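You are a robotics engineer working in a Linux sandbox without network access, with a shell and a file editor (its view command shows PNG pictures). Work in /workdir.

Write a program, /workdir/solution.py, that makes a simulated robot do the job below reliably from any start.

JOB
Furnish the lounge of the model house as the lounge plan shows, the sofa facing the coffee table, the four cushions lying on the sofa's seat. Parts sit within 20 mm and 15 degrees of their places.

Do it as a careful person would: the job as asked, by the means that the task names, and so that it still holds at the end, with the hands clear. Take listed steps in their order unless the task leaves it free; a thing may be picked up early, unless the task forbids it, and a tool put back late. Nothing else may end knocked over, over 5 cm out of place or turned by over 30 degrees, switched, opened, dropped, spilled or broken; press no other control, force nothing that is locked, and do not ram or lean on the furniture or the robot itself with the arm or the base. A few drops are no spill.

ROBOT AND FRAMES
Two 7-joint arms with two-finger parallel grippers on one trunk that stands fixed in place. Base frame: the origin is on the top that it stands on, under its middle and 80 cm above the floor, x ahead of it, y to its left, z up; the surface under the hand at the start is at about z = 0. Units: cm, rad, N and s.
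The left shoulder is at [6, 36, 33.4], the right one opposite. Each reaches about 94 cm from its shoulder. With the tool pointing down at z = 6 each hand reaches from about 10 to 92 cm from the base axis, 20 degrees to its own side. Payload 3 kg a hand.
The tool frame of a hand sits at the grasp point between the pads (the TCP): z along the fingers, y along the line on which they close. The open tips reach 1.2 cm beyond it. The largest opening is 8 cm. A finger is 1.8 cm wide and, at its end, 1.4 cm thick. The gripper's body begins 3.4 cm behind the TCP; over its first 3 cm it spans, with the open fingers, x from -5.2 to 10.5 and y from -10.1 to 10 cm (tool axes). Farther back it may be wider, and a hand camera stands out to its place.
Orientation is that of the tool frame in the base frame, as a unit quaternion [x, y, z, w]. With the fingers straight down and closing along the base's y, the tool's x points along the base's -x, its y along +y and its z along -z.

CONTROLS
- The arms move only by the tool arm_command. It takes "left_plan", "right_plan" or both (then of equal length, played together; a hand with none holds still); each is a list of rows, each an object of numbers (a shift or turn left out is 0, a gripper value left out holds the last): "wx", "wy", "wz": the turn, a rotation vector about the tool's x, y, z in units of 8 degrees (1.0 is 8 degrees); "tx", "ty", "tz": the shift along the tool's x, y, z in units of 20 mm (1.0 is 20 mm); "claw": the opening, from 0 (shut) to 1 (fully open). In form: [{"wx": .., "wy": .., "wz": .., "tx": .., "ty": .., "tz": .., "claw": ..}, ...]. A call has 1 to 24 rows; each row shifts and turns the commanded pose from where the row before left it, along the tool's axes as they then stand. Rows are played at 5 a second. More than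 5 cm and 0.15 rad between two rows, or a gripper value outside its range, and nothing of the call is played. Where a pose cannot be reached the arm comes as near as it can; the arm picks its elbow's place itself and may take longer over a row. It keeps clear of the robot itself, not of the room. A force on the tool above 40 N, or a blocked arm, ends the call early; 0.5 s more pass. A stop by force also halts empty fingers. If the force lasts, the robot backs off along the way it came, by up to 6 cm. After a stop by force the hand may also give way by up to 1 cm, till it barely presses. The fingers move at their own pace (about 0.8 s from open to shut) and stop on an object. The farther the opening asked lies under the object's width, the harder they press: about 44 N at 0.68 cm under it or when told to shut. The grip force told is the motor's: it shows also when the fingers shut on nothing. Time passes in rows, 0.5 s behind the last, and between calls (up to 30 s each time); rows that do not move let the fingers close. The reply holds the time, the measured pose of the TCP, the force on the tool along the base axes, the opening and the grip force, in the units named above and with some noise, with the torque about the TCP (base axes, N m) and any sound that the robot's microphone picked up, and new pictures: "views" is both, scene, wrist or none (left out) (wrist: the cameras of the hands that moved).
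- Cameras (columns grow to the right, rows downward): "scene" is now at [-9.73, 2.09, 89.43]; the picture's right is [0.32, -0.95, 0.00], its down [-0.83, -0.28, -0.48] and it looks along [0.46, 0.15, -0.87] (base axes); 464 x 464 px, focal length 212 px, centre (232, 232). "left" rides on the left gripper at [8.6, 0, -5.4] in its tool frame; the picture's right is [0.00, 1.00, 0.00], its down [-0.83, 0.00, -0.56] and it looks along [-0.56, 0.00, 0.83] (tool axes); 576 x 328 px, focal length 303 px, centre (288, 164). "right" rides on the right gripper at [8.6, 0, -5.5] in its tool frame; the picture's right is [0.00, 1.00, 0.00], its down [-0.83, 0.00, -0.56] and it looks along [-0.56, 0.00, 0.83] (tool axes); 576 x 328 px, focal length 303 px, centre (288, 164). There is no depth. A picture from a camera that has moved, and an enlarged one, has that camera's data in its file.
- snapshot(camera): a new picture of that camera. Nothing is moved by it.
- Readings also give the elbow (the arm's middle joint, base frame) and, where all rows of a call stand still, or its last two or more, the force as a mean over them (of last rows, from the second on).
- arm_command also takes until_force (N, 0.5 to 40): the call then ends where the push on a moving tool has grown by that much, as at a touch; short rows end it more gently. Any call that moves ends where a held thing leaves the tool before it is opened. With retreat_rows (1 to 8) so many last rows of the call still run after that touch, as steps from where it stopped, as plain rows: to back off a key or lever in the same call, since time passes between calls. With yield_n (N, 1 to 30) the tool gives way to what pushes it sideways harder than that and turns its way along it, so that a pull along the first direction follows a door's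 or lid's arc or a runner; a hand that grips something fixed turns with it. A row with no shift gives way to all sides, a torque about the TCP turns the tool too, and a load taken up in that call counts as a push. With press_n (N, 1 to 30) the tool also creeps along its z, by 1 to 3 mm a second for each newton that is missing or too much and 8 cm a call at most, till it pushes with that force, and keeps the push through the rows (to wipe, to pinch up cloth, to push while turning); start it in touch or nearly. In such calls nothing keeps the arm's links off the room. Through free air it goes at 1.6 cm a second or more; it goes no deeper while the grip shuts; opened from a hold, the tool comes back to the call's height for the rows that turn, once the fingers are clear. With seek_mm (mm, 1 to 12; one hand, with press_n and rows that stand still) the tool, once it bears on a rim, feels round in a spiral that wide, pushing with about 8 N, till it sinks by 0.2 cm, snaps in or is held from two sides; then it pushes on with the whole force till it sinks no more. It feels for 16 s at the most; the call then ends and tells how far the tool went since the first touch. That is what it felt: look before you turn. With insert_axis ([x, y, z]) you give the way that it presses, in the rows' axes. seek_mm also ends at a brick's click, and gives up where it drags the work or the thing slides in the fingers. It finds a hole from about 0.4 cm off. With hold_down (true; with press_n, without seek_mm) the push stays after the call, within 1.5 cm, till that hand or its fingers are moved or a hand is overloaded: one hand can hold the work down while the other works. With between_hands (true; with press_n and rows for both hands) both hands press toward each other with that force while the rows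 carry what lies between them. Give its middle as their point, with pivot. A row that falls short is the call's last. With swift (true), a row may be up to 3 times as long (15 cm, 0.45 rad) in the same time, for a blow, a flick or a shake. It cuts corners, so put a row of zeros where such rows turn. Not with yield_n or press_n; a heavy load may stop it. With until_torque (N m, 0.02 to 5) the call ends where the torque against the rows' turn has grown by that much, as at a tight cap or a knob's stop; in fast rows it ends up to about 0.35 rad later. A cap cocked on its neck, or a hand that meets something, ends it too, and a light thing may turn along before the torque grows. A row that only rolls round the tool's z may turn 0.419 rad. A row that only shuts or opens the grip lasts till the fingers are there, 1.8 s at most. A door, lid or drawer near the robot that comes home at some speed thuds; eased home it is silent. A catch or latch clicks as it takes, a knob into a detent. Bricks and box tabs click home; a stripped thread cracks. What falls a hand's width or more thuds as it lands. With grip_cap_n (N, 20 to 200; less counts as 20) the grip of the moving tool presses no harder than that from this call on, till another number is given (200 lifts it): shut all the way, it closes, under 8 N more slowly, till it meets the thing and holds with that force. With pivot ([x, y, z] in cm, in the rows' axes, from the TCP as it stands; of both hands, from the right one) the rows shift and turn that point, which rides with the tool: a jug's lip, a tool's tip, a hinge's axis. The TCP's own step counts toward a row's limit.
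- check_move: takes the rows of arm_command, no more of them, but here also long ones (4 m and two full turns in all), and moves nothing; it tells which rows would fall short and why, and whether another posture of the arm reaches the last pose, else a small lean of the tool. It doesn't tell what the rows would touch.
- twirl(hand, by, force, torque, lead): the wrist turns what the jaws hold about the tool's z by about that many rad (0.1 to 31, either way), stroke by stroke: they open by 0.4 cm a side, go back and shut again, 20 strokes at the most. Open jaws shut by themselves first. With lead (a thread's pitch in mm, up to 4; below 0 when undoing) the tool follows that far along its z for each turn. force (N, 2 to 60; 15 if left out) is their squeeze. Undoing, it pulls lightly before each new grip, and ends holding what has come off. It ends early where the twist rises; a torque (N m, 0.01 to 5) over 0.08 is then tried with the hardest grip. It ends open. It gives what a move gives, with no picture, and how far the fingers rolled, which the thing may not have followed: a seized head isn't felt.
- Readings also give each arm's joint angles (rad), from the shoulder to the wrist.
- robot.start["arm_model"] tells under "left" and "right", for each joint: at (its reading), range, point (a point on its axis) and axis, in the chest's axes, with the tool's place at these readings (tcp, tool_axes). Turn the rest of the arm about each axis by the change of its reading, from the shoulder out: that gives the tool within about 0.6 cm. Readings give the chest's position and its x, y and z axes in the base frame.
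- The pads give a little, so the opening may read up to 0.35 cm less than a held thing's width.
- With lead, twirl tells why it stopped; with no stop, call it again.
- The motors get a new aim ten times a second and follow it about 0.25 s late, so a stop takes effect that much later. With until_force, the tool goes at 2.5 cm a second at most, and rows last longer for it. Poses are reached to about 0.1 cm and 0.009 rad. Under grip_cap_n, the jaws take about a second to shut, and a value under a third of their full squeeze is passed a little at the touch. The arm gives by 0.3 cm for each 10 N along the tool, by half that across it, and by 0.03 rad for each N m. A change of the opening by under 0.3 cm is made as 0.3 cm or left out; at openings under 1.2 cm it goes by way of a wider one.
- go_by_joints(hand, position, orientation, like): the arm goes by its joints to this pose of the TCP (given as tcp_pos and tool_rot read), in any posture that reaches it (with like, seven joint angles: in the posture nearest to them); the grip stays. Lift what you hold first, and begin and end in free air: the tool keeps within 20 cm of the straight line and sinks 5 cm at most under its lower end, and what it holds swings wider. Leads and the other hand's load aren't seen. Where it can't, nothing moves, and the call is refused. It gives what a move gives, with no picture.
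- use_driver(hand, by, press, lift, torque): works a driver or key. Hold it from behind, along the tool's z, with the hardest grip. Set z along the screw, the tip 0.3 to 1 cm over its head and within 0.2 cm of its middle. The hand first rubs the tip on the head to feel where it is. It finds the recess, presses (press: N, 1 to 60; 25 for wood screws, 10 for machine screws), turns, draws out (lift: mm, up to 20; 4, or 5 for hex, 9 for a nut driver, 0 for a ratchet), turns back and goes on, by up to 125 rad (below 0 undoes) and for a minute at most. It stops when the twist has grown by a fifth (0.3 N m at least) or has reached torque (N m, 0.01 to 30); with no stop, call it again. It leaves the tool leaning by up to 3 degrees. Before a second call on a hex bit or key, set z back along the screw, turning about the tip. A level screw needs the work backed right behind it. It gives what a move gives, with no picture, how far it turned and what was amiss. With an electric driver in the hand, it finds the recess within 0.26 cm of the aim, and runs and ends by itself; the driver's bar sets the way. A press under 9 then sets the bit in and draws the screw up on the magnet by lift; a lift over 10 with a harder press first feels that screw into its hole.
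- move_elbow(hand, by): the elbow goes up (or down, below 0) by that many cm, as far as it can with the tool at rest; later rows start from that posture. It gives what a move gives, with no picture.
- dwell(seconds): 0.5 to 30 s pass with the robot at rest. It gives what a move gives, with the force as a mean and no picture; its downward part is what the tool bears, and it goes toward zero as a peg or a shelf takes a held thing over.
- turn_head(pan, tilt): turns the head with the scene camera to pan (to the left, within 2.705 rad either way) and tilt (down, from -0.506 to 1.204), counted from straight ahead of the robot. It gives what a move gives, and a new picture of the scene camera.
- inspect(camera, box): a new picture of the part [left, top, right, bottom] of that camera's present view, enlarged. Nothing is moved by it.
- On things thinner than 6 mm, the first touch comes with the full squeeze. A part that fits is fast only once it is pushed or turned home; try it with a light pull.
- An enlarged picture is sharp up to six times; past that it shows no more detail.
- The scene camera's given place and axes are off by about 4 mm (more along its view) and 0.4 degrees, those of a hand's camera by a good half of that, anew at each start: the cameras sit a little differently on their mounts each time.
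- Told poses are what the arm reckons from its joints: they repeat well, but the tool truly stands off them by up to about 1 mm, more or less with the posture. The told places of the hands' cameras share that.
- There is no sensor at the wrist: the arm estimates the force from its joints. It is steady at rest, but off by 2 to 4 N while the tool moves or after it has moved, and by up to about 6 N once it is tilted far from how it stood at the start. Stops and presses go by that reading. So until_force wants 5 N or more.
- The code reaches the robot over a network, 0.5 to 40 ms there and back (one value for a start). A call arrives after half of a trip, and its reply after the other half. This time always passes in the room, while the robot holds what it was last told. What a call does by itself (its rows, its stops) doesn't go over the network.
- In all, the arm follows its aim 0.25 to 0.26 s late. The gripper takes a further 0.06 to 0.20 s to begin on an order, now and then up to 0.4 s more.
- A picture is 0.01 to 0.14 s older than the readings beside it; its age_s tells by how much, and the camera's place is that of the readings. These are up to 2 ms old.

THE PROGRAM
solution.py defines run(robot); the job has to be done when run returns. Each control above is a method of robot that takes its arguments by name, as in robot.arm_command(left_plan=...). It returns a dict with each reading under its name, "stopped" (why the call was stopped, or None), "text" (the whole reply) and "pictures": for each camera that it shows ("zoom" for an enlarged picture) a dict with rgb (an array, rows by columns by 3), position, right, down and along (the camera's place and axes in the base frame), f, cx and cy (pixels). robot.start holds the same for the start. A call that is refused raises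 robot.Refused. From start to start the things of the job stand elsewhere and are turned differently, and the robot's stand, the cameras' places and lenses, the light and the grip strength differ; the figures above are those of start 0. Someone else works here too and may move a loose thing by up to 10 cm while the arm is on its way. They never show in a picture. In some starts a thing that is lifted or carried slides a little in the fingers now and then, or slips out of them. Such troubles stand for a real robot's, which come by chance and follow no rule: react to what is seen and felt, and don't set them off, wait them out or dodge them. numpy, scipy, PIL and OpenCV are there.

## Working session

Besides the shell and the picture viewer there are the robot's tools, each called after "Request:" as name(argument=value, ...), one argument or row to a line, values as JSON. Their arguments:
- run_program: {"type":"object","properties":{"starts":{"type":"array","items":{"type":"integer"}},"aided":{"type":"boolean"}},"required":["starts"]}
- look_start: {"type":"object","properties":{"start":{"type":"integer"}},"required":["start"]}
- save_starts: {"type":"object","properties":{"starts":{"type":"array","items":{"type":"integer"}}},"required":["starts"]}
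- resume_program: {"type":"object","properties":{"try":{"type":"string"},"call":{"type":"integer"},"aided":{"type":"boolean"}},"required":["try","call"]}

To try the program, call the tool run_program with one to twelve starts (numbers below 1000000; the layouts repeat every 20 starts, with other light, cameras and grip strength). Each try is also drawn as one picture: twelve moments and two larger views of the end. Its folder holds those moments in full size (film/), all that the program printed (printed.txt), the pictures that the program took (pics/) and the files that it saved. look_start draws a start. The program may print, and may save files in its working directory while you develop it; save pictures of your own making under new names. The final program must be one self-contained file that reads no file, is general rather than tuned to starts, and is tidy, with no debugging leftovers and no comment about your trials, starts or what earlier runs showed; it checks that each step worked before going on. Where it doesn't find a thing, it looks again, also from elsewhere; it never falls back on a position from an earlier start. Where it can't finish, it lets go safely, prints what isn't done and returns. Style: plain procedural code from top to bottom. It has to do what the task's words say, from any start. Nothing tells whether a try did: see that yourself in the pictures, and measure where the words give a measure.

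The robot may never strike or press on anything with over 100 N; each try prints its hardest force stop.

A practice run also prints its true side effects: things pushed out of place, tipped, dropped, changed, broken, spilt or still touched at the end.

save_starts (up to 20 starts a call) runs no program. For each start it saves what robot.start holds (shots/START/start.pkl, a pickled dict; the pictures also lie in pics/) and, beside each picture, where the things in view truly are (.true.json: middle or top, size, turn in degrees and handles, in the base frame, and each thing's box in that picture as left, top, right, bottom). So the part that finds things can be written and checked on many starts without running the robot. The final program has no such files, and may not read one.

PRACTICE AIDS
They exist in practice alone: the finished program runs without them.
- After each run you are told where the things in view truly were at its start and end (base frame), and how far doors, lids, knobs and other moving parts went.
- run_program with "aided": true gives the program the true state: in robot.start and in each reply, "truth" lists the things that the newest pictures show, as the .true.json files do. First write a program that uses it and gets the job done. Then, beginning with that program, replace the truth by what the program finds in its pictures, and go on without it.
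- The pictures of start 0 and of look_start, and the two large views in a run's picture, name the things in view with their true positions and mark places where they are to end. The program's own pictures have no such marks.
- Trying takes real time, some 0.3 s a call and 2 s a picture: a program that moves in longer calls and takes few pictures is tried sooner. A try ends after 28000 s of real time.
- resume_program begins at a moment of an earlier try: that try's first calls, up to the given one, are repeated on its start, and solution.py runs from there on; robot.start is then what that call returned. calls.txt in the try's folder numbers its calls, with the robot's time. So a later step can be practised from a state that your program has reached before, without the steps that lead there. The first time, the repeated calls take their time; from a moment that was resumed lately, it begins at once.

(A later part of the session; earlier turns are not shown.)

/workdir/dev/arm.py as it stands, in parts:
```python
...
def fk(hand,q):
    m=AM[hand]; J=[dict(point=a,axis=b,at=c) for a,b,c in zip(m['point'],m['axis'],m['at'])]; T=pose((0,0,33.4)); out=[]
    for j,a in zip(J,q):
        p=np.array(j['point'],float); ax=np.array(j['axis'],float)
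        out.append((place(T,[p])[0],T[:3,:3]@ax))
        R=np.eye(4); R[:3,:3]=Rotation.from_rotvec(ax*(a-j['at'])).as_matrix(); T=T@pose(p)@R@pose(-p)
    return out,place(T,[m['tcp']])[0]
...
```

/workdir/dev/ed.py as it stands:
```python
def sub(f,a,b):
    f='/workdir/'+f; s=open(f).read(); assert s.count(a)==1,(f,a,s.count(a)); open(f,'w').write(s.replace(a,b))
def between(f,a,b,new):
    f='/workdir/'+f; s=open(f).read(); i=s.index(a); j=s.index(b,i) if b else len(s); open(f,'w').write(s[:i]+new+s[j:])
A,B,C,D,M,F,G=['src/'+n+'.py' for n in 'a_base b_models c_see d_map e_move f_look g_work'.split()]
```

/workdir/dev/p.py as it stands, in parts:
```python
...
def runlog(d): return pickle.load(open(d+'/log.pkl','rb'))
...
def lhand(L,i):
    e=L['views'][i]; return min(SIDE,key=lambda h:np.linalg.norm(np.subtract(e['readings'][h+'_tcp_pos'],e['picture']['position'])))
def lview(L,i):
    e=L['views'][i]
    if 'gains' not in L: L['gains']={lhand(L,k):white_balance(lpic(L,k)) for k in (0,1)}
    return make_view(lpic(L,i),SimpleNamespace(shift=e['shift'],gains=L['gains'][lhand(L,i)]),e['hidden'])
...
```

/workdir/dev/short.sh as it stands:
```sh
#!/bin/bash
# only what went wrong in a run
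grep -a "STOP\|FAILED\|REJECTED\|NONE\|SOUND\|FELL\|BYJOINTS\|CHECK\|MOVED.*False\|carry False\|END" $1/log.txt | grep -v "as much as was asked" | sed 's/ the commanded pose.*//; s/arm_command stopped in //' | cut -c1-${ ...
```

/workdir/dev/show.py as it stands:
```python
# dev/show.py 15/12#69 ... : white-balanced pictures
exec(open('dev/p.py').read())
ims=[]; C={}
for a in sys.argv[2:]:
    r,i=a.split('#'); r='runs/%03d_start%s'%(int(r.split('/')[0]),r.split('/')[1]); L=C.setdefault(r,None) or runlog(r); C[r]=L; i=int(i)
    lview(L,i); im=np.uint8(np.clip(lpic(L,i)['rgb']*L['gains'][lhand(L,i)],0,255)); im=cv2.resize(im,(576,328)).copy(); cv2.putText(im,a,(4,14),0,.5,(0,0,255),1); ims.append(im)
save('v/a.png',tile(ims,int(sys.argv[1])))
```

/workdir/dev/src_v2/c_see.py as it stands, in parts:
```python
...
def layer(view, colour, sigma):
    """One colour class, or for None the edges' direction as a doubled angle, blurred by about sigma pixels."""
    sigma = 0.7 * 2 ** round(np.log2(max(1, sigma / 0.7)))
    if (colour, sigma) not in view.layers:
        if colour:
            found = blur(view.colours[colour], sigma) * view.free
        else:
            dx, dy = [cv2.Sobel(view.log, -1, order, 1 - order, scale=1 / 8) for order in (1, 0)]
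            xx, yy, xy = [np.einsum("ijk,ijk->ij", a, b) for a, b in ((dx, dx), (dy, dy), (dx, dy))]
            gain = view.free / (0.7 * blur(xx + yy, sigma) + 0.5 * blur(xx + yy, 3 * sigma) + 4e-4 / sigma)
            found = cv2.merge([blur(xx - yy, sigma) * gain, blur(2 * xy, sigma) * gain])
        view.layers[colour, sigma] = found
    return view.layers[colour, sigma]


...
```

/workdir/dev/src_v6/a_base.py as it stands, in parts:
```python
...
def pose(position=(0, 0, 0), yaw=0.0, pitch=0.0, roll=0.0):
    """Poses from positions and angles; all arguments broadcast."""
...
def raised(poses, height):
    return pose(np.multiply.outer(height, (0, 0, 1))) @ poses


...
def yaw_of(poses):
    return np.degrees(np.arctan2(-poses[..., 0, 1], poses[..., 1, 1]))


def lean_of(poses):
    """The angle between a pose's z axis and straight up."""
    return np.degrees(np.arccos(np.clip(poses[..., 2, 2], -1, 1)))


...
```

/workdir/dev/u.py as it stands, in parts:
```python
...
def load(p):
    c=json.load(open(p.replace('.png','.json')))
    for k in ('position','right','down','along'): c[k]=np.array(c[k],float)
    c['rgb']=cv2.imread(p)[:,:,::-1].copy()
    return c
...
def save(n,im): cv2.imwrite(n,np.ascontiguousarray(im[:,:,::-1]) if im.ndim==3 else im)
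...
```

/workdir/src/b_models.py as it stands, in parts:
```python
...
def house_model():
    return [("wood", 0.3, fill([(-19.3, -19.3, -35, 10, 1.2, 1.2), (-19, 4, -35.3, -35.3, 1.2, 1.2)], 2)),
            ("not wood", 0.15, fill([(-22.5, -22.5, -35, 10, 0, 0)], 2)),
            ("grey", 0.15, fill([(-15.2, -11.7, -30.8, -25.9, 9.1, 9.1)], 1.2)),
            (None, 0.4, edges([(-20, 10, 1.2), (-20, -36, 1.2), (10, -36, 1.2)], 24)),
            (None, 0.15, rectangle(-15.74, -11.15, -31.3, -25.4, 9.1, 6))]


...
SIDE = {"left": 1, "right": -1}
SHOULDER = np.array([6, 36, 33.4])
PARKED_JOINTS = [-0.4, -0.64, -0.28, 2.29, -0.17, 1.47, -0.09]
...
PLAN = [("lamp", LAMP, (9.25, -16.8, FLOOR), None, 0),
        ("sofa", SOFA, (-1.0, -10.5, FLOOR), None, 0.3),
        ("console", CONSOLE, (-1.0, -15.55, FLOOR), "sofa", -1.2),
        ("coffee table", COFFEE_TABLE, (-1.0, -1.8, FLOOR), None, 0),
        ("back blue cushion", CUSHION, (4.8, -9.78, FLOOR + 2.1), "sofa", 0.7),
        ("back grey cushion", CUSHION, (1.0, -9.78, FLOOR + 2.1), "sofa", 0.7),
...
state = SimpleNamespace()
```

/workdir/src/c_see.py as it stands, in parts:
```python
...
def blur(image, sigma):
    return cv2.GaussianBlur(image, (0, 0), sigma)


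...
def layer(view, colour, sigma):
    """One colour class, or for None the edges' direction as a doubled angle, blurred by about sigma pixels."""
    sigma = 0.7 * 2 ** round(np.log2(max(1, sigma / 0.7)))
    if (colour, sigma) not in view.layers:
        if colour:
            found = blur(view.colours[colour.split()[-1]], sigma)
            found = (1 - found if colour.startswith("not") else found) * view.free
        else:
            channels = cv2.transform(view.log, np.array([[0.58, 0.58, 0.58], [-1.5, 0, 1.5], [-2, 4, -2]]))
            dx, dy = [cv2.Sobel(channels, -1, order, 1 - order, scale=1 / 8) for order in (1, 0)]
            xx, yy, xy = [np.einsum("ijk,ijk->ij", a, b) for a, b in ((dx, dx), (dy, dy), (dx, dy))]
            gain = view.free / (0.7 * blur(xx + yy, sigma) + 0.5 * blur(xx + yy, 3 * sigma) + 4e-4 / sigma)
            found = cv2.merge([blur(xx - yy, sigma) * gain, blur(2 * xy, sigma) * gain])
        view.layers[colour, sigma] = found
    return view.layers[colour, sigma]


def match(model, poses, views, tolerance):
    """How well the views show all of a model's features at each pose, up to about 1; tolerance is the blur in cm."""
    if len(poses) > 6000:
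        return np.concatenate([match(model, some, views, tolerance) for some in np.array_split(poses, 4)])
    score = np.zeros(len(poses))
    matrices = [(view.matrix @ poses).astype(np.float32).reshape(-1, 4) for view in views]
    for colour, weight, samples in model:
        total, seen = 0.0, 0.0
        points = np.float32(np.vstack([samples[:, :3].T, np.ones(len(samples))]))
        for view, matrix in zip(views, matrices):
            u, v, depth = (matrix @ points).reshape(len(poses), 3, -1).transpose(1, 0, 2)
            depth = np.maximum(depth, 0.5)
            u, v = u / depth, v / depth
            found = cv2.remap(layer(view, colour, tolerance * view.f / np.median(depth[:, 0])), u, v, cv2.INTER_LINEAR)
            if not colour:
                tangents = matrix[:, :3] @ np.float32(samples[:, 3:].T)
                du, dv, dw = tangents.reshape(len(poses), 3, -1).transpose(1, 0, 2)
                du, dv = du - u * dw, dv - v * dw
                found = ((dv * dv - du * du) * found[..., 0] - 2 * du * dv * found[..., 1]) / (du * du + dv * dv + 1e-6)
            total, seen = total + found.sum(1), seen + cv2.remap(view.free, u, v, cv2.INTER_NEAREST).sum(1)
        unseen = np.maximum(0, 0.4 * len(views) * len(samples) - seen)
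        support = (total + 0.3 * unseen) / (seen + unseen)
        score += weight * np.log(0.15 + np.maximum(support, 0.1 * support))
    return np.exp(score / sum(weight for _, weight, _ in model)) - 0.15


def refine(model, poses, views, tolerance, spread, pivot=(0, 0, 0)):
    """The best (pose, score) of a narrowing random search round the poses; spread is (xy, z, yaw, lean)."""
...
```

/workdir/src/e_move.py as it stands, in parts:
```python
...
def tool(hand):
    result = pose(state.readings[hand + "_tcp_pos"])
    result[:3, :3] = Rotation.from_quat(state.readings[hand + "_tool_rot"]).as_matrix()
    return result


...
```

```bash
cd /workdir && for s in 123 136 138 135; do echo "== $s"; N=14 W=170 dev/short.sh runs/033_start$s; tail -1 runs/033_start$s/log.txt; done
```

```text
== 123
[ 97]    BYJOINTS left [32.07, 61.97, 47.02] [-1.351, -0.679, 0.414, 2.288, 0.253, 1.487, -0.524]
[204]  plan back blue cushion direct/via [16.4, 11.7, 16.7] NONE
[238] MOVED back grey cushion False t=1955 clock 504
[326]    STOP row 18 (left hand): the held thing left the tool;
[326]   carry False w 0.1 at [39.0, 44.6, 8.0]
[331] MOVED front blue cushion False t=2115 clock 677
[341]  plan front blue cushion direct/via [128.3, 132.0, 137.0] NONE
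[388]    STOP go_by_joints stopped (left hand): the arm was blocked (hand on something outside);
[388]    BYJOINTS left [32.02, 61.93, 46.96] [1.599, 0.735, -2.602, 2.276, 0.347, 1.532, -0.613]
[389]    CHECK left_plan 16 rows (row 8: the arm would meet the robot's body; short by 1.0 cm and 0.035 rad; another posture of the arm reaches
[402]    BYJOINTS left [31.81, 62.19, 46.89] [1.581, 0.738, -2.601, 2.279, 0.36, 1.531, -0.627]
[423] MOVED back blue cushion False t=2275 clock 846
[1110] END t=3055 cpu=310
[1110] END t=3055 cpu=310
== 136
[166]   pick FAILED w 7.95
[166] MOVED console False t=1817 clock 378
[333]  plan coffee table direct/via [123.1, 126.6] NONE
[371]    CHECK left_plan 4 rows (row 4: the arm would meet the other arm; short by 4.2 cm and 0.0 rad; no clear posture reaches the last pose 
[381]  plan back grey cushion direct/via [10.5, 13.5, 13.0] NONE
[391]  plan front grey cushion direct/via [11.2, 14.3, 11.4] NONE
[610]  plan coffee table direct/via [123.1, 126.6] NONE
[617]    CHECK left_plan 4 rows (row 4: the arm would meet the other arm; short by 2.9 cm and 0.0 rad; no clear posture reaches the last pose 
[873]  plan coffee table direct/via [123.1, 126.6] NONE
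[1051]  plan coffee table direct/via [123.1, 126.6] NONE
[1219]  plan coffee table direct/via [123.1, 126.6] NONE
[1237] END t=3292 cpu=389
[1237] END t=3292 cpu=389
== 138
[161]    CHECK left_plan 12 rows (row 1: joint 1, 6, 7 at its end (1 is at the shoulder); short by 0.6 cm and 0.017 rad; another posture of the
[162]    CHECK left_plan 13 rows (row 1: joint 1, 6, 7 at its end (1 is at the shoulder); short by 0.6 cm and 0.017 rad; another posture of the
[163]    CHECK left_plan 12 rows (row 1: joint 1, 6, 7 at its end (1 is at the shoulder); short by 0.6 cm and 0.017 rad; another posture of the
[164]    CHECK left_plan 13 rows (row 1: joint 1, 6, 7 at its end (1 is at the shoulder); short by 0.6 cm and 0.017 rad; another posture of the
[165]    CHECK left_plan 13 rows (row 1: joint 1, 6, 7 at its end (1 is at the shoulder); short by 0.6 cm and 0.017 rad; another posture of the
[166]    CHECK left_plan 14 rows (row 1: joint 1, 6, 7 at its end (1 is at the shoulder); short by 1.4 cm and 0.017 rad; another posture of the
[167]    CHECK left_plan 16 rows (row 1: joint 1, 6, 7 at its end (1 is at the shoulder); short by 0.9 cm and 0.017 rad; another posture of the
[168]    FELL SHORT left [48.3, 49.1, 14.2] of [48.3, 49.1, 47.0] elbows [24.9, 36.61, 60.0] [-6.3, -33.39, 63.59] q [-2.857, -0.412, 2.34, 2.201, -2.384, -0.571, 2.058] 
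[169]    BYJOINTS left [48.26, 49.08, 14.23] [-2.857, -0.412, 2.34, 2.201, -2.384, -0.571, 2.058]
[221]    BYJOINTS left [31.79, 62.08, 46.94] [1.583, 0.742, -2.601, 2.279, 0.356, 1.532, -0.63]
[242] MOVED back blue cushion False t=1971 clock 644
[271]    STOP row 12 (left hand): the force on the tool passed its limit at 40 N (the readings are from after the stop);
[344] MOVED front grey cushion False t=2146 clock 832
[394]  plan front blue cushion direct/via [10.9, 11.4, 16.4] NONE
[482] END t=2363 cpu=199
== 135
[232]    BYJOINTS left [31.87, 62.11, 46.61] [-2.236, 1.426, 2.374, 2.189, -0.909, 2.091, 0.723]
[291]    BYJOINTS left [31.92, 62.02, 46.96] [-2.529, 1.15, 2.354, 2.224, -0.737, 1.836, 0.515]
[404]    BYJOINTS left [32.19, 62.03, 47.06] [-2.541, 1.131, 2.353, 2.22, -0.724, 1.817, 0.49]
[481] END t=2372 cpu=214
[481] END t=2372 cpu=214
```

```bash
cd /workdir; grep -a -B8 -A12 "pick FAILED" runs/033_start136/log.txt | cut -c1-170 | head -24; grep -a "search.*console" runs/033_start136/log.txt | sed -n 6,16p | cut -c1-130; echo; sed -n '/^\[25[0-9]\]/,/^\[28[0-9]\]/p' runs/033_start138/log.txt | cut -c1-200 | head; echo; grep -a -B3 -A3 "go_by_joints stopped" runs/033_start123/log.txt | cut -c1-220
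```

```text
[134]   lower stop 0.33 F [-0.5, -0.1, -0.5]
[140]   glance sofa #35 0.76 err -0.18,-0.13,-0.05 yaw 0 lean 0/0 
[140] MOVED sofa True t=1778 clock 332
[150]  scan [36.5, -15.0, 3.7] 1.4 0 views [36, 37, 38, 39]
[150]    search console table 0.94 err -0.07,0.06,-0.05 yaw -0 lean 0/0; 0.42
[151]  plan console direct/via [2.5, 5.2] right pick [37.5, -14.9, 3.6] yaw -179 lean 0 drop [45.0, 9.5, 4.8] yaw -180 lean 0
[155]   glance console #40 0.89 err 0.13,-0.16,-0.05 yaw 0 lean 0/0 
[160]   lower stop -0.04 F [0.6, 0.6, 0.4]
[166]   pick FAILED w 7.95
[166] MOVED console False t=1817 clock 378
[177]  scan [36.7, -15.2, 3.7] 1.4 0 views [41, 42, 43, 44]
[177]    search console table 0.36; 0.36
[177]    search PERCHED console table 0.38; 0.37
[187]  scan [36.7, -15.2, 3.7] 1 0 views [45, 46, 47, 48]
[197]  scan [36.7, -15.2, 3.7] 1 90 views [49, 50, 51, 52]
[207]  scan [57.0, -27.0, 0.0] 1 0 views [53, 54, 55, 56]
[217]  scan [46.0, -23.0, 0.0] 1 0 views [57, 58, 59, 60]
[227]  scan [35.0, -23.0, 0.0] 1 0 views [61, 62, 63, 64]
[237]  scan [24.0, -23.0, 0.0] 1 0 views [65, 66, 67, 68]
[250]  scan [36.9, 16.0, 1.2] 1 0 views [69, 70, 71, 72]
[250]    search console table 0.64 err 19.98,60.05,0.95 yaw -85 lean 0/49; 0.56
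[177]    search console table 0.36; 0.36
[177]    search PERCHED console table 0.38; 0.37
[250]    search console table 0.64 err 19.98,60.05,0.95 yaw -85 lean 0/49; 0.56
[260]    search console table 0.32; 0.28
[260]    search PERCHED console table 0.36; 0.29
[449]    search console table 0.34; 0.30
[449]    search PERCHED console table 0.39; 0.35
[484]    search console table 0.52 err 29.41,-24.88,-0.25 yaw 4 lean 0/49; 0.41
[527]    search console table 0.64 err 19.95,59.99,0.95 yaw -85 lean 0/49; 0.55
[537]    search console table 0.33; 0.27
[537]    search PERCHED console table 0.37; 0.30

[256]  scan [40.9, 20.8, 0.6] 2.0 0 views [54, 55, 56, 57]
[256]    search cushion 0.96 err -0.14,-0.12,0.00 yaw -0 lean 0/0 tint 0.22; 0.53 err -0.05,0.36,0.65 yaw 30 lean 90/0 tint 0.22; 0.51; 0.50; 0.49
[257]  plan back blue cushion direct/via [3.7, 7.2, 12.2] left pick [41.1, 20.7, 1.2] yaw -0 lean 0 drop [49.6, 57.0, 4.5] yaw -0 lean 0
[260]   glance back blue cushion #58 0.92 err -0.03,-0.02,0.00 yaw -0 lean 0/0 
[264]   lower stop 0.01 F [-0.9, 1.1, 0.5]
[265]   pick ok w 1.9
[268]   carry True w 1.9 at [49.5, 57.1, 7.7]
[271]    STOP arm_command stopped in row 12 (left hand): the force on the tool passed its limit at 40 N (the readings are from after the stop); the commanded pose is now the measured one w [1.9, 8.01]
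[271]   lower stop 0.01 F [-2.2, 1.4, -0.4]
[277]   glance back blue cushion #59 0.66 err -0.05,-0.04,-0.00 yaw -1 lean 0/0 

[385]    search cushion 0.69 err 0.04,0.11,-0.00 yaw 0 lean 0/0 tint 0.06; 0.45; 0.44; 0.44; 0.43; 0.41
[385]    search cushion 0.68 err 0.05,0.11,-0.00 yaw 0 lean 0/0 tint 0.06; 0.46; 0.44; 0.44; 0.44; 0.42
[385]    search potted palm 0.87 err 0.09,0.01,-0.05 yaw -1 lean 0/0; 0.40
[388]    STOP go_by_joints stopped (left hand): the arm was blocked (hand on something outside); the commanded pose is now the measured one w [8.0, 7.97]
[388]    BYJOINTS left [32.02, 61.93, 46.96] [1.599, 0.735, -2.602, 2.276, 0.347, 1.532, -0.613]
[388]   PARKED ODD left [1.407, 0.283, -1.765, 2.19, -0.782, 2.131, -0.874]
[389]    CHECK left_plan 16 rows (row 8: the arm would meet the robot's body; short by 1.0 cm and 0.035 rad; another posture of the arm reaches
```

```bash
cd /workdir && python3 dev/show.py 2 33/136#40 33/136#45 33/136#46 33/136#49 33/138#59 33/123#$(grep -a -B3 "plan front blue cushion direct/via \[128" runs/033_start123/log.txt | grep -ao "views \[[0-9]*" | head -1 | tr -dc 0-9); sed -n '386,391p' runs/033_start123/calls.txt | cut -c1-200
```

```text
386 772.2 s check_move
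387 776.0 s arm_command
388 779.9 s go_by_joints
389 780.1 s check_move
390 780.4 s check_move
391 786.5 s arm_command
```

View /workdir/v/a.png

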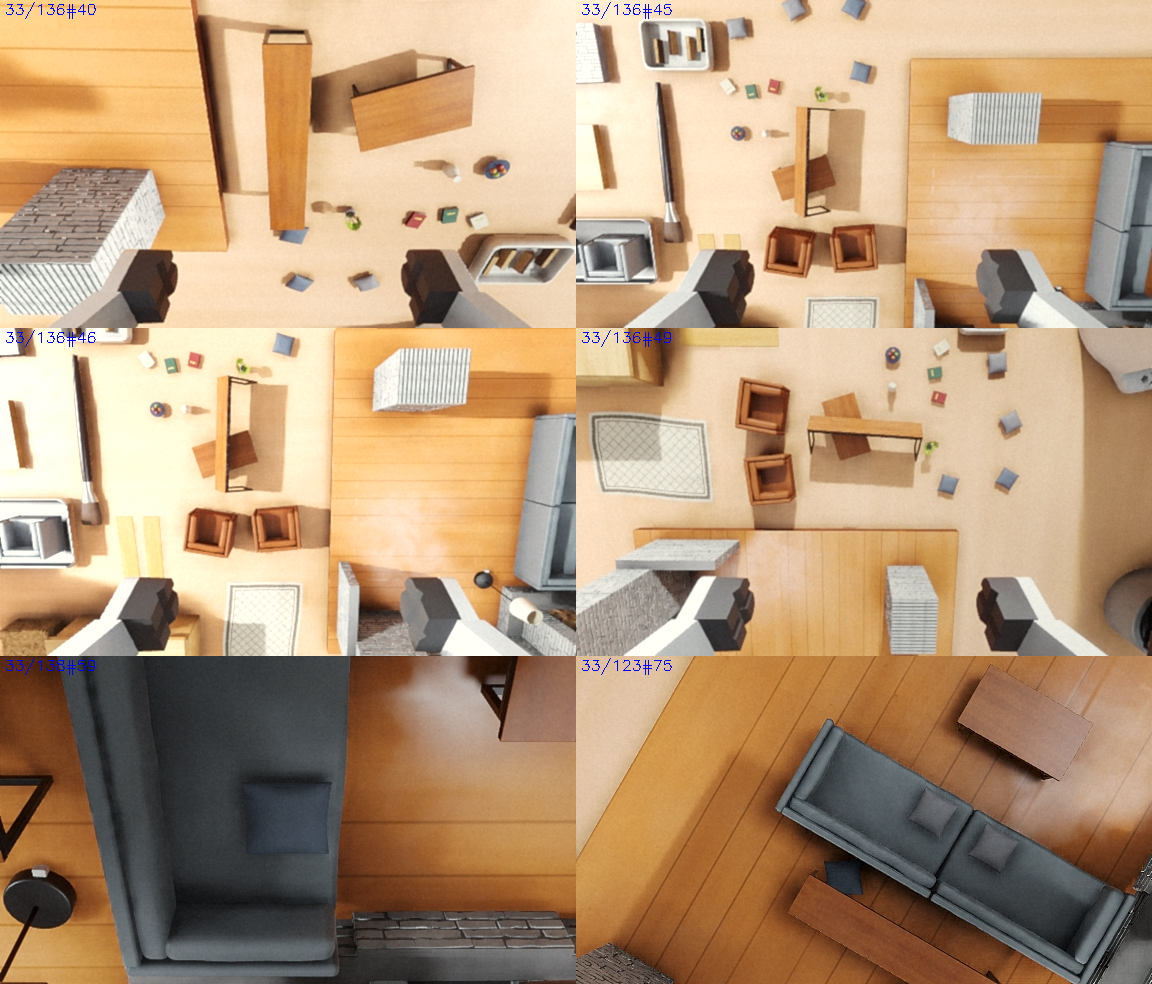

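```bash
cd /workdir
cat dev/arm.py | head -30; grep -ah "BYJOINTS" runs/03*/log.txt | sed 's/.*\] \[//' | awk -F, '{printf "%.1f %.1f %.1f\n",$1,$2,$3}' | sort -n | uniq -c
```

```text
exec(open('dev/p.py').read())
S=pickle.load(open(sorted(glob.glob('shots/*/start.pkl'))[0],'rb')); AM=S['arm_model']
def fk(hand,q):
    m=AM[hand]; J=[dict(point=a,axis=b,at=c) for a,b,c in zip(m['point'],m['axis'],m['at'])]; T=pose((0,0,33.4)); out=[]
    for j,a in zip(J,q):
        p=np.array(j['point'],float); ax=np.array(j['axis'],float)
        out.append((place(T,[p])[0],T[:3,:3]@ax))
        R=np.eye(4); R[:3,:3]=Rotation.from_rotvec(ax*(a-j['at'])).as_matrix(); T=T@pose(p)@R@pose(-p)
    return out,place(T,[m['tcp']])[0]
def wrist(hand,q):
    J,t=fk(hand,q); p5,a5=J[4]; p6,a6=J[5]; c=p6+a6*((p5-p6)@a6); return c,a6,a5
def cyl(c,a,s,r):
    u=np.cross(a,[.3,.5,.8]); u/=np.linalg.norm(u); v=np.cross(a,u); t=np.linspace(0,6.283,30)[:,None]
    return c+a*s+r*(np.cos(t)*u+np.sin(t)*v)
if __name__=='__main__':
    pass
    O=pickle.load(open('runs/018_start1/hand.pkl','rb'))[:1]+pickle.load(open('runs/019_start1/hand.pkl','rb'))[::4]; ims=[]
    for p,T,q in O:
        v=make_view(p,SimpleNamespace(shift=np.zeros(3),gains=np.ones(3)),[]); im=np.ascontiguousarray(p['rgb'])
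        c,a,_=wrist('right',q); print(fk('right',q)[1],T[:3,3],c,a)
        for s,col in ((-10,(255,0,0)),(-5,(255,160,0)),(0,(0,200,0)),(5,(0,200,255)),(10,(0,0,255))):
            cv2.polylines(im,[np.int32(project(v,cyl(c,a,s,5.5)))],True,col,1)
        ims.append(im)
    save('v/a.png',tile(ims,3))
      1 -2.9 -0.4 2.3
      2 -2.6 1.1 2.4
      1 -2.5 1.1 2.3
      3 -2.5 1.1 2.4
      1 -2.5 1.2 2.4
      2 -2.3 1.4 2.4
      5 -2.2 1.4 2.4
      1 -2.2 1.5 2.4
      1 -1.5 -0.7 0.5
      2 -1.4 -0.7 0.4
      1 -1.4 -0.7 0.5
      1 0.5 -1.0 -0.8
      2 0.5 -1.1 -0.8
      1 0.7 -1.2 -0.8
      1 0.8 -1.3 -0.8
      1 0.8 0.6 0.1
      3 1.6 0.7 -2.6
```

```bash
cd /workdir && cat > /tmp/t3.py <<'EOF'
__name__='x'
exec(open('dev/arm.py').read())
np.set_printoptions(precision=1,suppress=True)
print('ranges',np.round(AM['left']['range'],2).tolist())
q1=np.array([1.407,0.283,-1.765,2.19,-0.782,2.131,-0.874]); J,t=fk('left',q1); print('stop tcp',t,'elbow',J[3][0],'wrist',J[5][0],'axis',J[6][1].round(2))
P=np.array(PARKED_JOINTS)
for q in ([1.599,0.735,-2.602,2.276,0.347,1.532,-0.613],[-2.529,1.15,2.354,2.224,-0.737,1.836,0.515],[-2.236,1.426,2.374,2.189,-0.909,2.091,0.723],[-1.45,-0.705,0.476,2.285,0.304,1.506,-0.574],[0.787,-1.292,-0.782,2.194,-0.834,1.979,0.632]):
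    q=np.array(q); print(q,'elbow',fk('left',q)[0][3][0]); print('   ',' '.join(str(fk('left',q+(P-q)*s)[1].round()) for s in np.linspace(0,1,7)))
EOF
python3 /tmp/t3.py; grep -a -h "BYJOINTS" runs/02[3-5]*/log.txt runs/03*/log.txt | awk '{print $3,$4}' | sed 's/\[.*//' | sort | uniq -c
```

```text
ranges [[-2.86, 2.86], [-1.73, 1.73], [-2.86, 2.86], [0.1, 3.04], [-2.86, 2.86], [-0.58, 3.12], [-3.65, 2.08]]
stop tcp [31.1 59.7 44.5] elbow [15.2 30.1 64.2] wrist [48.3 46.8 51.2] axis [ 0.9 -0.3  0.1]
[ 1.6  0.7 -2.6  2.3  0.3  1.5 -0.6] elbow [ 9.8 19.9 61.6]
    [32. 62. 47.] [32. 65. 35.] [31. 65. 27.] [32. 63. 24.] [34. 62. 28.] [34. 63. 36.] [32. 62. 47.]
[-2.5  1.1  2.4  2.2 -0.7  1.8  0.5] elbow [-12.3  56.   51.6]
    [32. 62. 47.] [39. 57. 32.] [37. 55. 22.] [35. 57. 21.] [35. 61. 28.] [34. 62. 38.] [32. 62. 47.]
[-2.2  1.4  2.4  2.2 -0.9  2.1  0.7] elbow [-8.3 63.5 43.8]
    [32. 62. 47.] [40. 53. 32.] [39. 50. 22.] [36. 53. 20.] [35. 58. 26.] [35. 61. 37.] [32. 62. 47.]
[-1.4 -0.7  0.5  2.3  0.3  1.5 -0.6] elbow [ 8.  20.8 62.2]
    [32. 62. 47.] [32. 61. 48.] [31. 61. 49.] [31. 61. 49.] [31. 61. 49.] [31. 61. 48.] [32. 62. 47.]
[ 0.8 -1.3 -0.8  2.2 -0.8  2.   0.6] elbow [-10.2  60.5  47.7]
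    [32. 62. 47.] [30. 61. 50.] [29. 60. 52.] [29. 59. 52.] [30. 59. 51.] [31. 60. 50.] [32. 62. 47.]
      2 BYJOINTS left
      2 BYJOINTS right
     29 left 
      6 right 
```

```bash
cd /workdir && sed -n '/MOVED lamp/,/^\[17[0-9]\]/p' runs/033_start138/log.txt | grep -av "CHECK\|STOP" | cut -c1-170; python3 - <<'EOF'
import pickle,numpy as np
L=pickle.load(open('/workdir/runs/033_start138/log.pkl','rb')); last=None
for i,v in enumerate(L['views']):
    r=v['readings']
    if 60<v['call']<225 and (v['tag'].startswith('glance') or v['tag']!=last or i%4==0): print(i,v['call'],v['tag'][:14],np.round(r['left_tcp_pos']),np.round(r['left_joint angles'],1))
    last=v['tag']
EOF
```

```text
[ 97] MOVED lamp True t=1707 clock 375
[107]  scan [29.9, 67.8, 4.2] 1.0 0 views [30, 31, 32, 33]
[107]    search grey sofa 0.88 err -0.08,-0.29,-0.05 yaw 0 lean 0/0; 0.68
[108]  plan sofa direct/via [0.3, 3.3] left pick [29.9, 67.7, 3.1] yaw 90 lean 0 drop [43.9, 55.7, 3.1] yaw 0 lean 0
[111]   glance sofa #34 0.77 err 0.11,-0.10,-0.05 yaw 0 lean 0/0 
[116]   lower stop 0.09 F [-1.4, 1.3, 1.4]
[117]   pick ok w 5.8
[120]   carry True w 5.8 at [43.9, 55.8, 4.7]
[123]   lower stop 0.31 F [-0.7, 1.2, 1.5]
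[129]   glance sofa #35 0.78 err -0.24,-0.12,-0.05 yaw -0 lean 0/0 
[129] MOVED sofa True t=1768 clock 434
[139]  scan [35.8, 24.6, 3.7] 1.4 0 views [36, 37, 38, 39]
[139]    search console table 0.95 err -0.04,-0.08,-0.05 yaw 0 lean 0/0; 0.46
[140]  plan console direct/via [6.9, 9.3] left pick [40.5, 25.0, 3.6] yaw 5 lean 12 drop [48.5, 49.3, 4.8] yaw -0 lean 12
[143]   glance console #40 0.72 err -0.00,-0.00,-0.05 yaw -0 lean 0/0 
[148]   lower stop 0.01 F [-1.2, 1.4, 0.2]
[149]   pick ok w 2.35
[151]   carry True w 2.35 at [48.5, 49.3, 8.1]
[154]   lower stop 0.34 F [-1.3, 1.3, 0.3]
[160]   glance console #41 0.60 err -0.09,0.03,-0.05 yaw -0 lean 0/0 
[160] MOVED console True t=1825 clock 491
[168]    FELL SHORT left [48.3, 49.1, 14.2] of [48.3, 49.1, 47.0] elbows [24.9, 36.61, 60.0] [-6.3, -33.39, 63.59] q [-2.857, -0.412, 2.34, 2.201, -2.384, -0.571, 2.058] 
[169]    BYJOINTS left [48.26, 49.08, 14.23] [-2.857, -0.412, 2.34, 2.201, -2.384, -0.571, 2.058]
[180]  scan [33.2, 18.4, 2.1] 2.0 0 views [42, 43, 44, 45]
[180]    search coffee table 0.96 err -0.12,-0.05,-0.05 yaw 0 lean 0/0; 0.39
[185]  plan coffee table direct/via [4.6, 7.1] left pick [35.2, 18.5, 2.0] yaw -179 lean 12 drop [41.9, 64.1, 3.2] yaw 0 lean 12
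[189]   glance coffee table #46 0.97 err 0.16,0.07,-0.05 yaw 0 lean 0/0 
[194]   lower stop -0.01 F [-1.1, 1.4, 0.6]
[195]   pick ok w 3.78
[199]   carry True w 3.78 at [41.7, 64.1, 4.8]
[202]   lower stop 0.35 F [-2.5, 0.6, 1.5]
[208]   glance coffee table #47 0.90 err -0.13,-0.00,-0.05 yaw 0 lean 0/0 
[208] MOVED coffee table True t=1914 clock 579
[218]  scan [27.1, 18.0, 0.6] 2.0 0 views [48, 49, 50, 51]
[218]    search cushion 0.96 err -0.07,-0.11,0.00 yaw 1 lean 0/0 tint 0.23; 0.78 err 0.08,-0.04,0.80 yaw 0 lean 0/0 tint 0.19; 0.77 err 0.05,-0.14,0.70 yaw 1 lean 0/13 ti
[221]    BYJOINTS left [31.79, 62.08, 46.94] [1.583, 0.742, -2.601, 2.279, 0.356, 1.532, -0.63]
[222]  plan back blue cushion direct/via [11.8, 7.5, 12.3] right pick [27.1, 18.0, 1.2] yaw 179 lean 0 drop [40.9, 20.9, 1.2] yaw 180 lean 0
[226]   glance back blue cushion #52 0.92 err -0.20,0.01,0.00 yaw 1 lean 0/0 
[230]   lower stop 0.02 F [2.0, -1.6, 4.6]
[231]   pick ok w 1.93
[233]   carry True w 1.93 at [40.9, 20.9, 2.8]
[236]   lower stop 0.09 F [1.0, -1.4, 2.6]
[242]   glance back blue cushion #53 0.94 err -0.26,-0.03,-0.00 yaw -0 lean 0/0 
[242] MOVED back blue cushion False t=1971 clock 644
[256]  scan [40.9, 20.8, 0.6] 2.0 0 views [54, 55, 56, 57]
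[256]    search cushion 0.96 err -0.14,-0.12,0.00 yaw -0 lean 0/0 tint 0.22; 0.53 err -0.05,0.36,0.65 yaw 30 lean 90/0 tint 0.22; 0.51; 0.50; 0.49
[257]  plan back blue cushion direct/via [3.7, 7.2, 12.2] left pick [41.1, 20.7, 1.2] yaw -0 lean 0 drop [49.6, 57.0, 4.5] yaw -0 lean 0
[260]   glance back blue cushion #58 0.92 err -0.03,-0.02,0.00 yaw -0 lean 0/0 
[264]   lower stop 0.01 F [-0.9, 1.1, 0.5]
[265]   pick ok w 1.9
[268]   carry True w 1.9 at [49.5, 57.1, 7.7]
[271]   lower stop 0.01 F [-2.2, 1.4, -0.4]
[277]   glance back blue cushion #59 0.66 err -0.05,-0.04,-0.00 yaw -1 lean 0/0 
[277] MOVED back blue cushion True t=2031 clock 707
[287]  scan [39.2, 10.1, 0.6] 2.0 0 views [60, 61, 62, 63]
[287]    search cushion 0.92 err -0.06,-0.06,0.00 yaw 0 lean 0/0 tint 0.03; 0.53 err -0.06,0.58,0.65 yaw -19 lean 90/0 tint 0.03; 0.52; 0.50; 0.45
[288]  plan back grey cushion direct/via [2.9, 6.0, 11.0] left pick [39.1, 10.1, 1.2] yaw -106 lean 0 drop [45.8, 57.0, 4.5] yaw -0 lean 0
[291]   glance back grey cushion #64 0.94 err 0.05,0.08,0.00 yaw 0 lean 0/0 
[295]   lower stop -0.01 F [-0.6, 2.4, 1.4]
[296]   pick ok w 1.9
[300]   carry True w 1.9 at [45.6, 57.0, 7.8]
[303]   lower stop 0.06 F [0.2, 2.2, 1.0]
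[309]   glance back grey cushion #65 0.75 err -0.01,0.01,-0.00 yaw -0 lean 0/0 
[309] MOVED back grey cushion True t=2086 clock 765
[323]  scan [22.6, 19.3, 0.6] 2.0 0 views [66, 67, 68, 69]
[323]    search cushion 0.87 err -0.05,-0.04,-0.10 yaw 0 lean 0/13 tint 0.00; 0.54 err -1.71,0.32,0.55 yaw -20 lean 90/13 tint -0.10; 0.53 err -0.29,-0.57,0.55 yaw 25 lea
[324]  plan front grey cushion direct/via [11.4, 6.6, 11.4] right pick [22.6, 19.4, 1.2] yaw 167 lean 0 drop [40.9, 7.9, 1.2] yaw 135 lean 0
[328]   glance front grey cushion #70 0.60 err -0.33,0.05,-0.10 yaw 1 lean 0/13 
[332]   lower stop 0.02 F [2.4, -0.8, 2.6]
[333]   pick ok w 1.96
[335]   carry True w 1.93 at [41.0, 7.9, 2.8]
[338]   lower stop 0.01 F [1.3, -0.1, 0.4]
[344]   glance front grey cushion #71 0.90 err -0.19,0.09,0.00 yaw 1 lean 0/0 
[344] MOVED front grey cushion False t=2146 clock 832
[359]  scan [40.9, 7.8, 0.6] 2.0 0 views [72, 73, 74, 75]
[359]    search cushion 0.90 err -0.09,-0.03,0.00 yaw 0 lean 0/0 tint 0.00; 0.53 err -0.68,-0.33,0.65 yaw 24 lean 90/0 tint 0.00; 0.53 err -0.68,-0.33,0.65 yaw 24 lean 90
[364]  plan front grey cushion direct/via [3.4, 6.4, 11.4] left pick [41.0, 7.7, 1.2] yaw -45 lean 0 drop [41.8, 57.0, 4.5] yaw -0 lean 0
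[367]   glance front grey cushion #76 0.94 err -0.03,0.07,0.00 yaw 0 lean 0/0 
[371]   lower stop 0.01 F [-1.0, 0.7, -0.2]
[372]   pick ok w 1.9
[375]   carry True w 1.9 at [41.9, 57.1, 7.8]
[378]   lower stop 0.04 F [-0.4, 2.2, -0.4]
[384]   glance front grey cushion #77 0.76 err -0.03,-0.07,-0.00 yaw -0 lean 1/0 
[384] MOVED front grey cushion True t=2216 clock 910
[394]  scan [23.5, 12.9, 0.6] 2.0 0 views [78, 79, 80, 81]
[394]    search cushion 0.94 err -0.05,-0.13,0.00 yaw 0 lean 0/0 tint 0.18; 0.51; 0.51; 0.51; 0.49
[394]  plan front blue cushion direct/via [10.9, 11.4, 16.4] NONE
[404]  scan [40.6, 14.7, 1.5] 2.0 0 views [82, 83, 84, 85]
[404]    search potted palm 0.85 err -0.14,-0.16,-0.05 yaw 1 lean 0/0; 0.37
[405]  plan palm direct/via [0.1, 3.2, 8.2] left pick [40.7, 14.6, 1.4] yaw -0 lean 0 drop [47.1, 49.1, 6.3] yaw 74 lean 0
[408]   glance palm #86 0.72 err -0.13,-0.07,-0.05 yaw 1 lean 0/0 
[412]   lower stop 0.06 F [-2.2, 1.2, 0.4]
[413]   pick ok w 1.51
[416]   carry True w 1.51 at [47.1, 49.2, 8.0]
[419]   lower stop 0.33 F [-1.3, 1.8, 1.1]
[425]   glance palm #87 0.77 err 0.06,-0.13,-0.05 yaw 0 lean 0/0 
[425] MOVED palm True t=2273 clock 971
[435]  scan [44.9, 55.9, 3.0] 1.4 90 views [88, 89, 90, 91]
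[435]    search floor lamp 0.74 err 0.13,-0.07,-0.05 yaw 1 lean 1/0; 0.33
[435]    search grey sofa 0.84 err -0.01,-0.25,-0.05 yaw -0 lean 0/0; 0.72
[435]    search console table 0.78 err 0.04,-0.10,-0.05 yaw 0 lean 0/0; 0.46
[435]    search coffee table 0.82 err 0.04,-0.19,-0.05 yaw 1 lean 0/0; 0.35
[435]    search cushion 0.64 err -0.01,-0.18,-0.00 yaw -0 lean 0/0 tint 0.20; 0.43; 0.43; 0.41; 0.40; 0.38
[435]    search cushion 0.69 err 0.08,-0.02,-0.00 yaw -0 lean 0/0 tint 0.03; 0.47; 0.45; 0.41; 0.40; 0.39
[435]    search cushion 0.67 err 0.04,-0.05,-0.00 yaw 0 lean 0/0 tint 0.03; 0.49; 0.48; 0.48; 0.43; 0.43
[435]    search potted palm 0.84 err 0.10,-0.18,-0.05 yaw 1 lean 0/0; 0.38
[445]  scan [23.5, 12.9, 0.6] 2.0 0 views [92, 93, 94, 95]
[445]    search cushion 0.94 err -0.05,-0.13,0.00 yaw 0 lean 0/0 tint 0.18; 0.51; 0.51; 0.50; 0.49
[446]  plan front blue cushion direct/via [6.4, 6.8, 11.8] left pick [23.5, 12.9, 1.4] yaw -34 lean 12 drop [38.2, 56.9, 4.7] yaw -0 lean 12
[449]   glance front blue cushion #96 0.92 err -0.01,0.01,0.00 yaw 1 lean 0/0 
[453]   lower stop -0.00 F [-1.3, 1.7, 1.4]
[454]   pick ok w 1.9
[457]   carry True w 1.9 at [38.4, 56.8, 7.8]
[460]   lower stop 0.01 F [-0.8, 0.7, 1.5]
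[466]   glance front blue cushion #97 0.81 err 0.04,0.03,-0.00 yaw 1 lean 0/0 
[466] MOVED front blue cushion True t=2341 clock 1040
[476]  scan [44.9, 55.9, 3.0] 1.4 90 views [98, 99, 100, 101]
[476]    search floor lamp 0.73 err 0.11,-0.07,-0.05 yaw 2 lean 1/0; 0.33
[476]    search grey sofa 0.83 err -0.03,-0.23,-0.05 yaw -0 lean 0/0; 0.70
[476]    search console table 0.79 err 0.04,-0.10,-0.05 yaw 0 lean 0/0; 0.45
[476]    search coffee table 0.82 err 0.03,-0.19,-0.05 yaw 1 lean 0/0; 0.48
[476]    search cushion 0.64 err 0.03,-0.19,-0.00 yaw -1 lean 0/0 tint 0.19; 0.43; 0.40; 0.39; 0.39; 0.38
[476]    search cushion 0.68 err 0.07,-0.02,-0.00 yaw -0 lean 0/0 tint 0.04; 0.47; 0.45; 0.43; 0.40; 0.40
[476]    search cushion 0.66 err 0.04,-0.02,-0.00 yaw -0 lean 0/0 tint 0.03; 0.49; 0.48; 0.44; 0.40; 0.40
[476]    search cushion 0.70 err 0.03,-0.10,-0.00 yaw -0 lean 0/0 tint 0.22; 0.52 err 0.01,0.83,0.65 yaw -5 lean 90/0 tint -0.08; 0.52 err 0.01,0.83,0.65 yaw -5 lean 90/0
[476]    search potted palm 0.84 err 0.09,-0.18,-0.05 yaw -0 lean 0/0; 0.53
[482] END t=2363 cpu=199
24 66 scan  [35. 10. 31.] [-0.2 -0.6  0.9  2.5  0.6  1.2  0.3]
28 80 glance lamp [46. 10. 13.] [-0.1  0.2  0.6  2.5 -0.2  0.4  0.8]
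29 97 glance lamp [54. 49. 14.] [-0.5  0.2  0.2  2.4 -0.1  0.6  1.4]
30 101 scan  [25. 68. 30.] [-0.8 -0.4 -0.1  2.6 -0.3  1.1 -0.8]
32 105 scan  [22. 73. 30.] [-0.9 -0.3 -0.2  2.5 -0.3  1.1 -0.9]
34 111 glance sofa [30. 68. 15.] [-0.9 -0.1  0.   2.7  0.   0.5  0.6]
35 129 glance sofa [44. 56. 15.] [-1.1 -0.   0.6  2.6  0.   0.5 -0.5]
36 133 scan  [40. 25. 27.] [-0.8 -0.3  1.   2.4  0.3  1.5  0. ]
40 143 glance console [41. 25. 13.] [-0.7 -0.2  1.2  2.9  0.7  0.2 -0. ]
41 160 glance console [48. 49. 14.] [-2.9 -0.4  2.3  2.2 -2.4 -0.6  2.1]
42 174 scan  [32. 62. 47.] [-0.4 -0.6 -0.3  2.3 -0.2  1.5 -0.1]
44 178 scan  [32. 62. 47.] [-0.4 -0.6 -0.3  2.3 -0.2  1.5 -0.1]
46 189 glance coffee  [35. 18. 10.] [ 0.9 -0.  -0.4  2.8  0.2  0.5 -2.8]
47 208 glance coffee  [42. 64. 11.] [ 0.4  0.3 -1.   2.6  1.   0.4 -1.5]
48 212 scan  [31. 18. 24.] [ 2.3  0.9 -1.9  2.5  0.8  1.8 -0.2]
```

```bash
cd /workdir && cat > /tmp/t4.py <<'EOF'
exec(open('dev/p.py').read())
def bend(hand,poses):
    axis, shoulder = poses[..., :3, 2], SHOULDER * (1, SIDE[hand], 1)
    flange = poses[..., :3, 3] - 20.7 * axis
    back = shoulder - flange - ((shoulder - flange) * axis).sum(-1, keepdims=True) * axis
    back /= np.linalg.norm(back, axis=-1, keepdims=True)
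    w=flange+8.8*back-shoulder; reach=np.linalg.norm(w)
    a=np.degrees(np.arccos(np.clip((reach**2+39.3**2-32.7**2)/(2*reach*39.3),-1,1)))
    return np.degrees(np.arccos(w@axis/reach))-a-12.1
rows=[]
for r in sorted(glob.glob('runs/02[35]*')+glob.glob('runs/03*')):
    try: L=runlog(r)
    except Exception: continue
    for i,v in enumerate(L['views']):
        if v['tag'].startswith('glance'):
            h=lhand(L,i); state.readings=v['readings']; q=v['readings'][h+'_joint angles']; T=tool(h)
            rows.append((q[5],np.radians(bend(h,T)),np.radians(bend(h,raised(T,-(T[2,3]-3)))),q[4],r[5:],v['tag'][7:],h,T[:3,3].round(),round(180-lean_of(T))))
rows.sort(key=lambda x:x[2]); A=np.array([x[:4] for x in rows]); print(len(A),'fit err',np.percentile(A[:,0]-A[:,1],[5,50,95]).round(2),'low pct',np.percentile(A[:,2],[1,5,10,25,50]).round(2))
for x in rows[:14]: print('q6 %.2f est %.2f at z3 %.2f q5 %.1f'%x[:4],*x[4:])
EOF
python3 /tmp/t4.py
```

```text
588 fit err [-0.    0.03  0.33] low pct [-0.15  0.02  0.07  0.15  0.29]
q6 -0.34 est -0.34 at z3 -0.44 q5 -0.3 032_start130 palm right [ 45. -15.   7.] 27
q6 -0.18 est -0.18 at z3 -0.39 q5 0.4 025_start101 palm left [47. 10. 12.] 27
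q6 -0.01 est -0.29 at z3 -0.37 q5 -2.0 023_start10 palm left [41. -5.  7.] 27
q6 0.17 est 0.11 at z3 -0.26 q5 0.7 033_start138 console left [41. 25. 13.] 12
q6 -0.07 est -0.10 at z3 -0.24 q5 0.8 025_start101 back grey cushion right [ 42. -32.   7.] 12
q6 0.14 est 0.01 at z3 -0.16 q5 1.1 025_start101 palm left [31.  7.  8.] 12
q6 0.23 est 0.18 at z3 -0.15 q5 0.6 025_start111 lamp left [49. 39. 14.] 12
q6 0.15 est 0.09 at z3 -0.13 q5 0.7 025_start119 back grey cushion left [46. 52. 11.] 12
q6 0.19 est 0.14 at z3 -0.13 q5 0.6 033_start123 palm left [48. 39. 12.] 13
q6 -0.57 est 0.20 at z3 -0.12 q5 -2.4 033_start138 console left [48. 49. 14.] 12
q6 -0.55 est 0.04 at z3 -0.12 q5 2.3 030_start121 palm right [47.  9. 12.] 24
q6 0.15 est 0.12 at z3 -0.09 q5 -0.5 033_start136 back grey cushion left [46. 17. 11.] 12
q6 0.31 est 0.12 at z3 -0.09 q5 -1.0 033_start135 back grey cushion left [46. 17. 11.] 12
q6 0.29 est 0.25 at z3 -0.07 q5 -0.4 030_start115 console left [41. 10. 14.] 12
```

```bash
cd /workdir && cp -r src dev/src_v7 && python3 - <<'EOF'
exec(open('dev/ed.py').read())
sub(C,'''            found = blur(view.colours[colour.split()[-1]], sigma)
            found = (1 - found if colour.startswith("not") else found) * view.free
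''','''            found = blur(view.colours[colour], sigma) * view.free
''')
sub(C,'''        total, seen = 0.0, 0.0
''','''        total, seen, shade = 0.0, 0.0, colour and colour.removeprefix("not ")
''')
sub(C,"layer(view, colour, tolerance * view.f","layer(view, shade, tolerance * view.f")
sub(C,'''        unseen = np.maximum(0, 0.4 * len(views) * len(samples) - seen)
        support = (total + 0.3 * unseen) / (seen + unseen)
''','''        unseen = np.maximum(0, 0.4 * len(views) * len(samples) - seen)
        support = ((total if shade == colour else seen - total) + 0.3 * unseen) / (seen + unseen)
''')
EOF
cat > /tmp/t5.py <<'EOF'
exec(open('dev/p.py').read())
HS={0:(45,46),7:(45,46),10:(45,46),6:(45,51),9:(40,51),3:(45,56),11:(40,56),19:(45,61),18:(45,66)}
E=[]
for r in sorted(glob.glob('runs/025*')+glob.glob('runs/03*'))[int(sys.argv[1])::2]:
    try: L=runlog(r)
    except Exception: continue
    H=np.array(HS.get(int(r.split('start')[1])%20,(45,26))); S=[e[1] for e in L['events'] if e[0]=='scan'][:5]; row=[]
    for pick in (lambda k,s:s[:2],lambda k,s:s[:1],lambda k,s:[s[k%4]]):
        V=[lview(L,i) for k,s in enumerate(S) for i in pick(k,s)]
        P=refine(house_model(),(pose((.2,-.2,0))@L['house'])[None],V,.3,(.2,0,.3,0))[0]; row+=[*(P[:2,3]-H),yaw_of(P)]
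    E.append(row)
np.save('/tmp/e%s.npy'%sys.argv[1],E)
EOF
(python3 /tmp/t5.py 0 & python3 /tmp/t5.py 1; wait); python3 -c "
import numpy as np; E=np.vstack([np.load('/tmp/e0.npy'),np.load('/tmp/e1.npy')]); print(len(E)); print(E.mean(0).round(2)); print(E.std(0).round(2)); print(abs(E).max(0).round(2))"
```

```text
23
[-0.03 -0.04  0.01 -0.02 -0.06 -0.01 -0.02 -0.03 -0.03]
[0.09 0.1  0.11 0.08 0.1  0.11 0.09 0.1  0.09]
[0.21 0.25 0.25 0.2  0.24 0.26 0.18 0.23 0.24]
```

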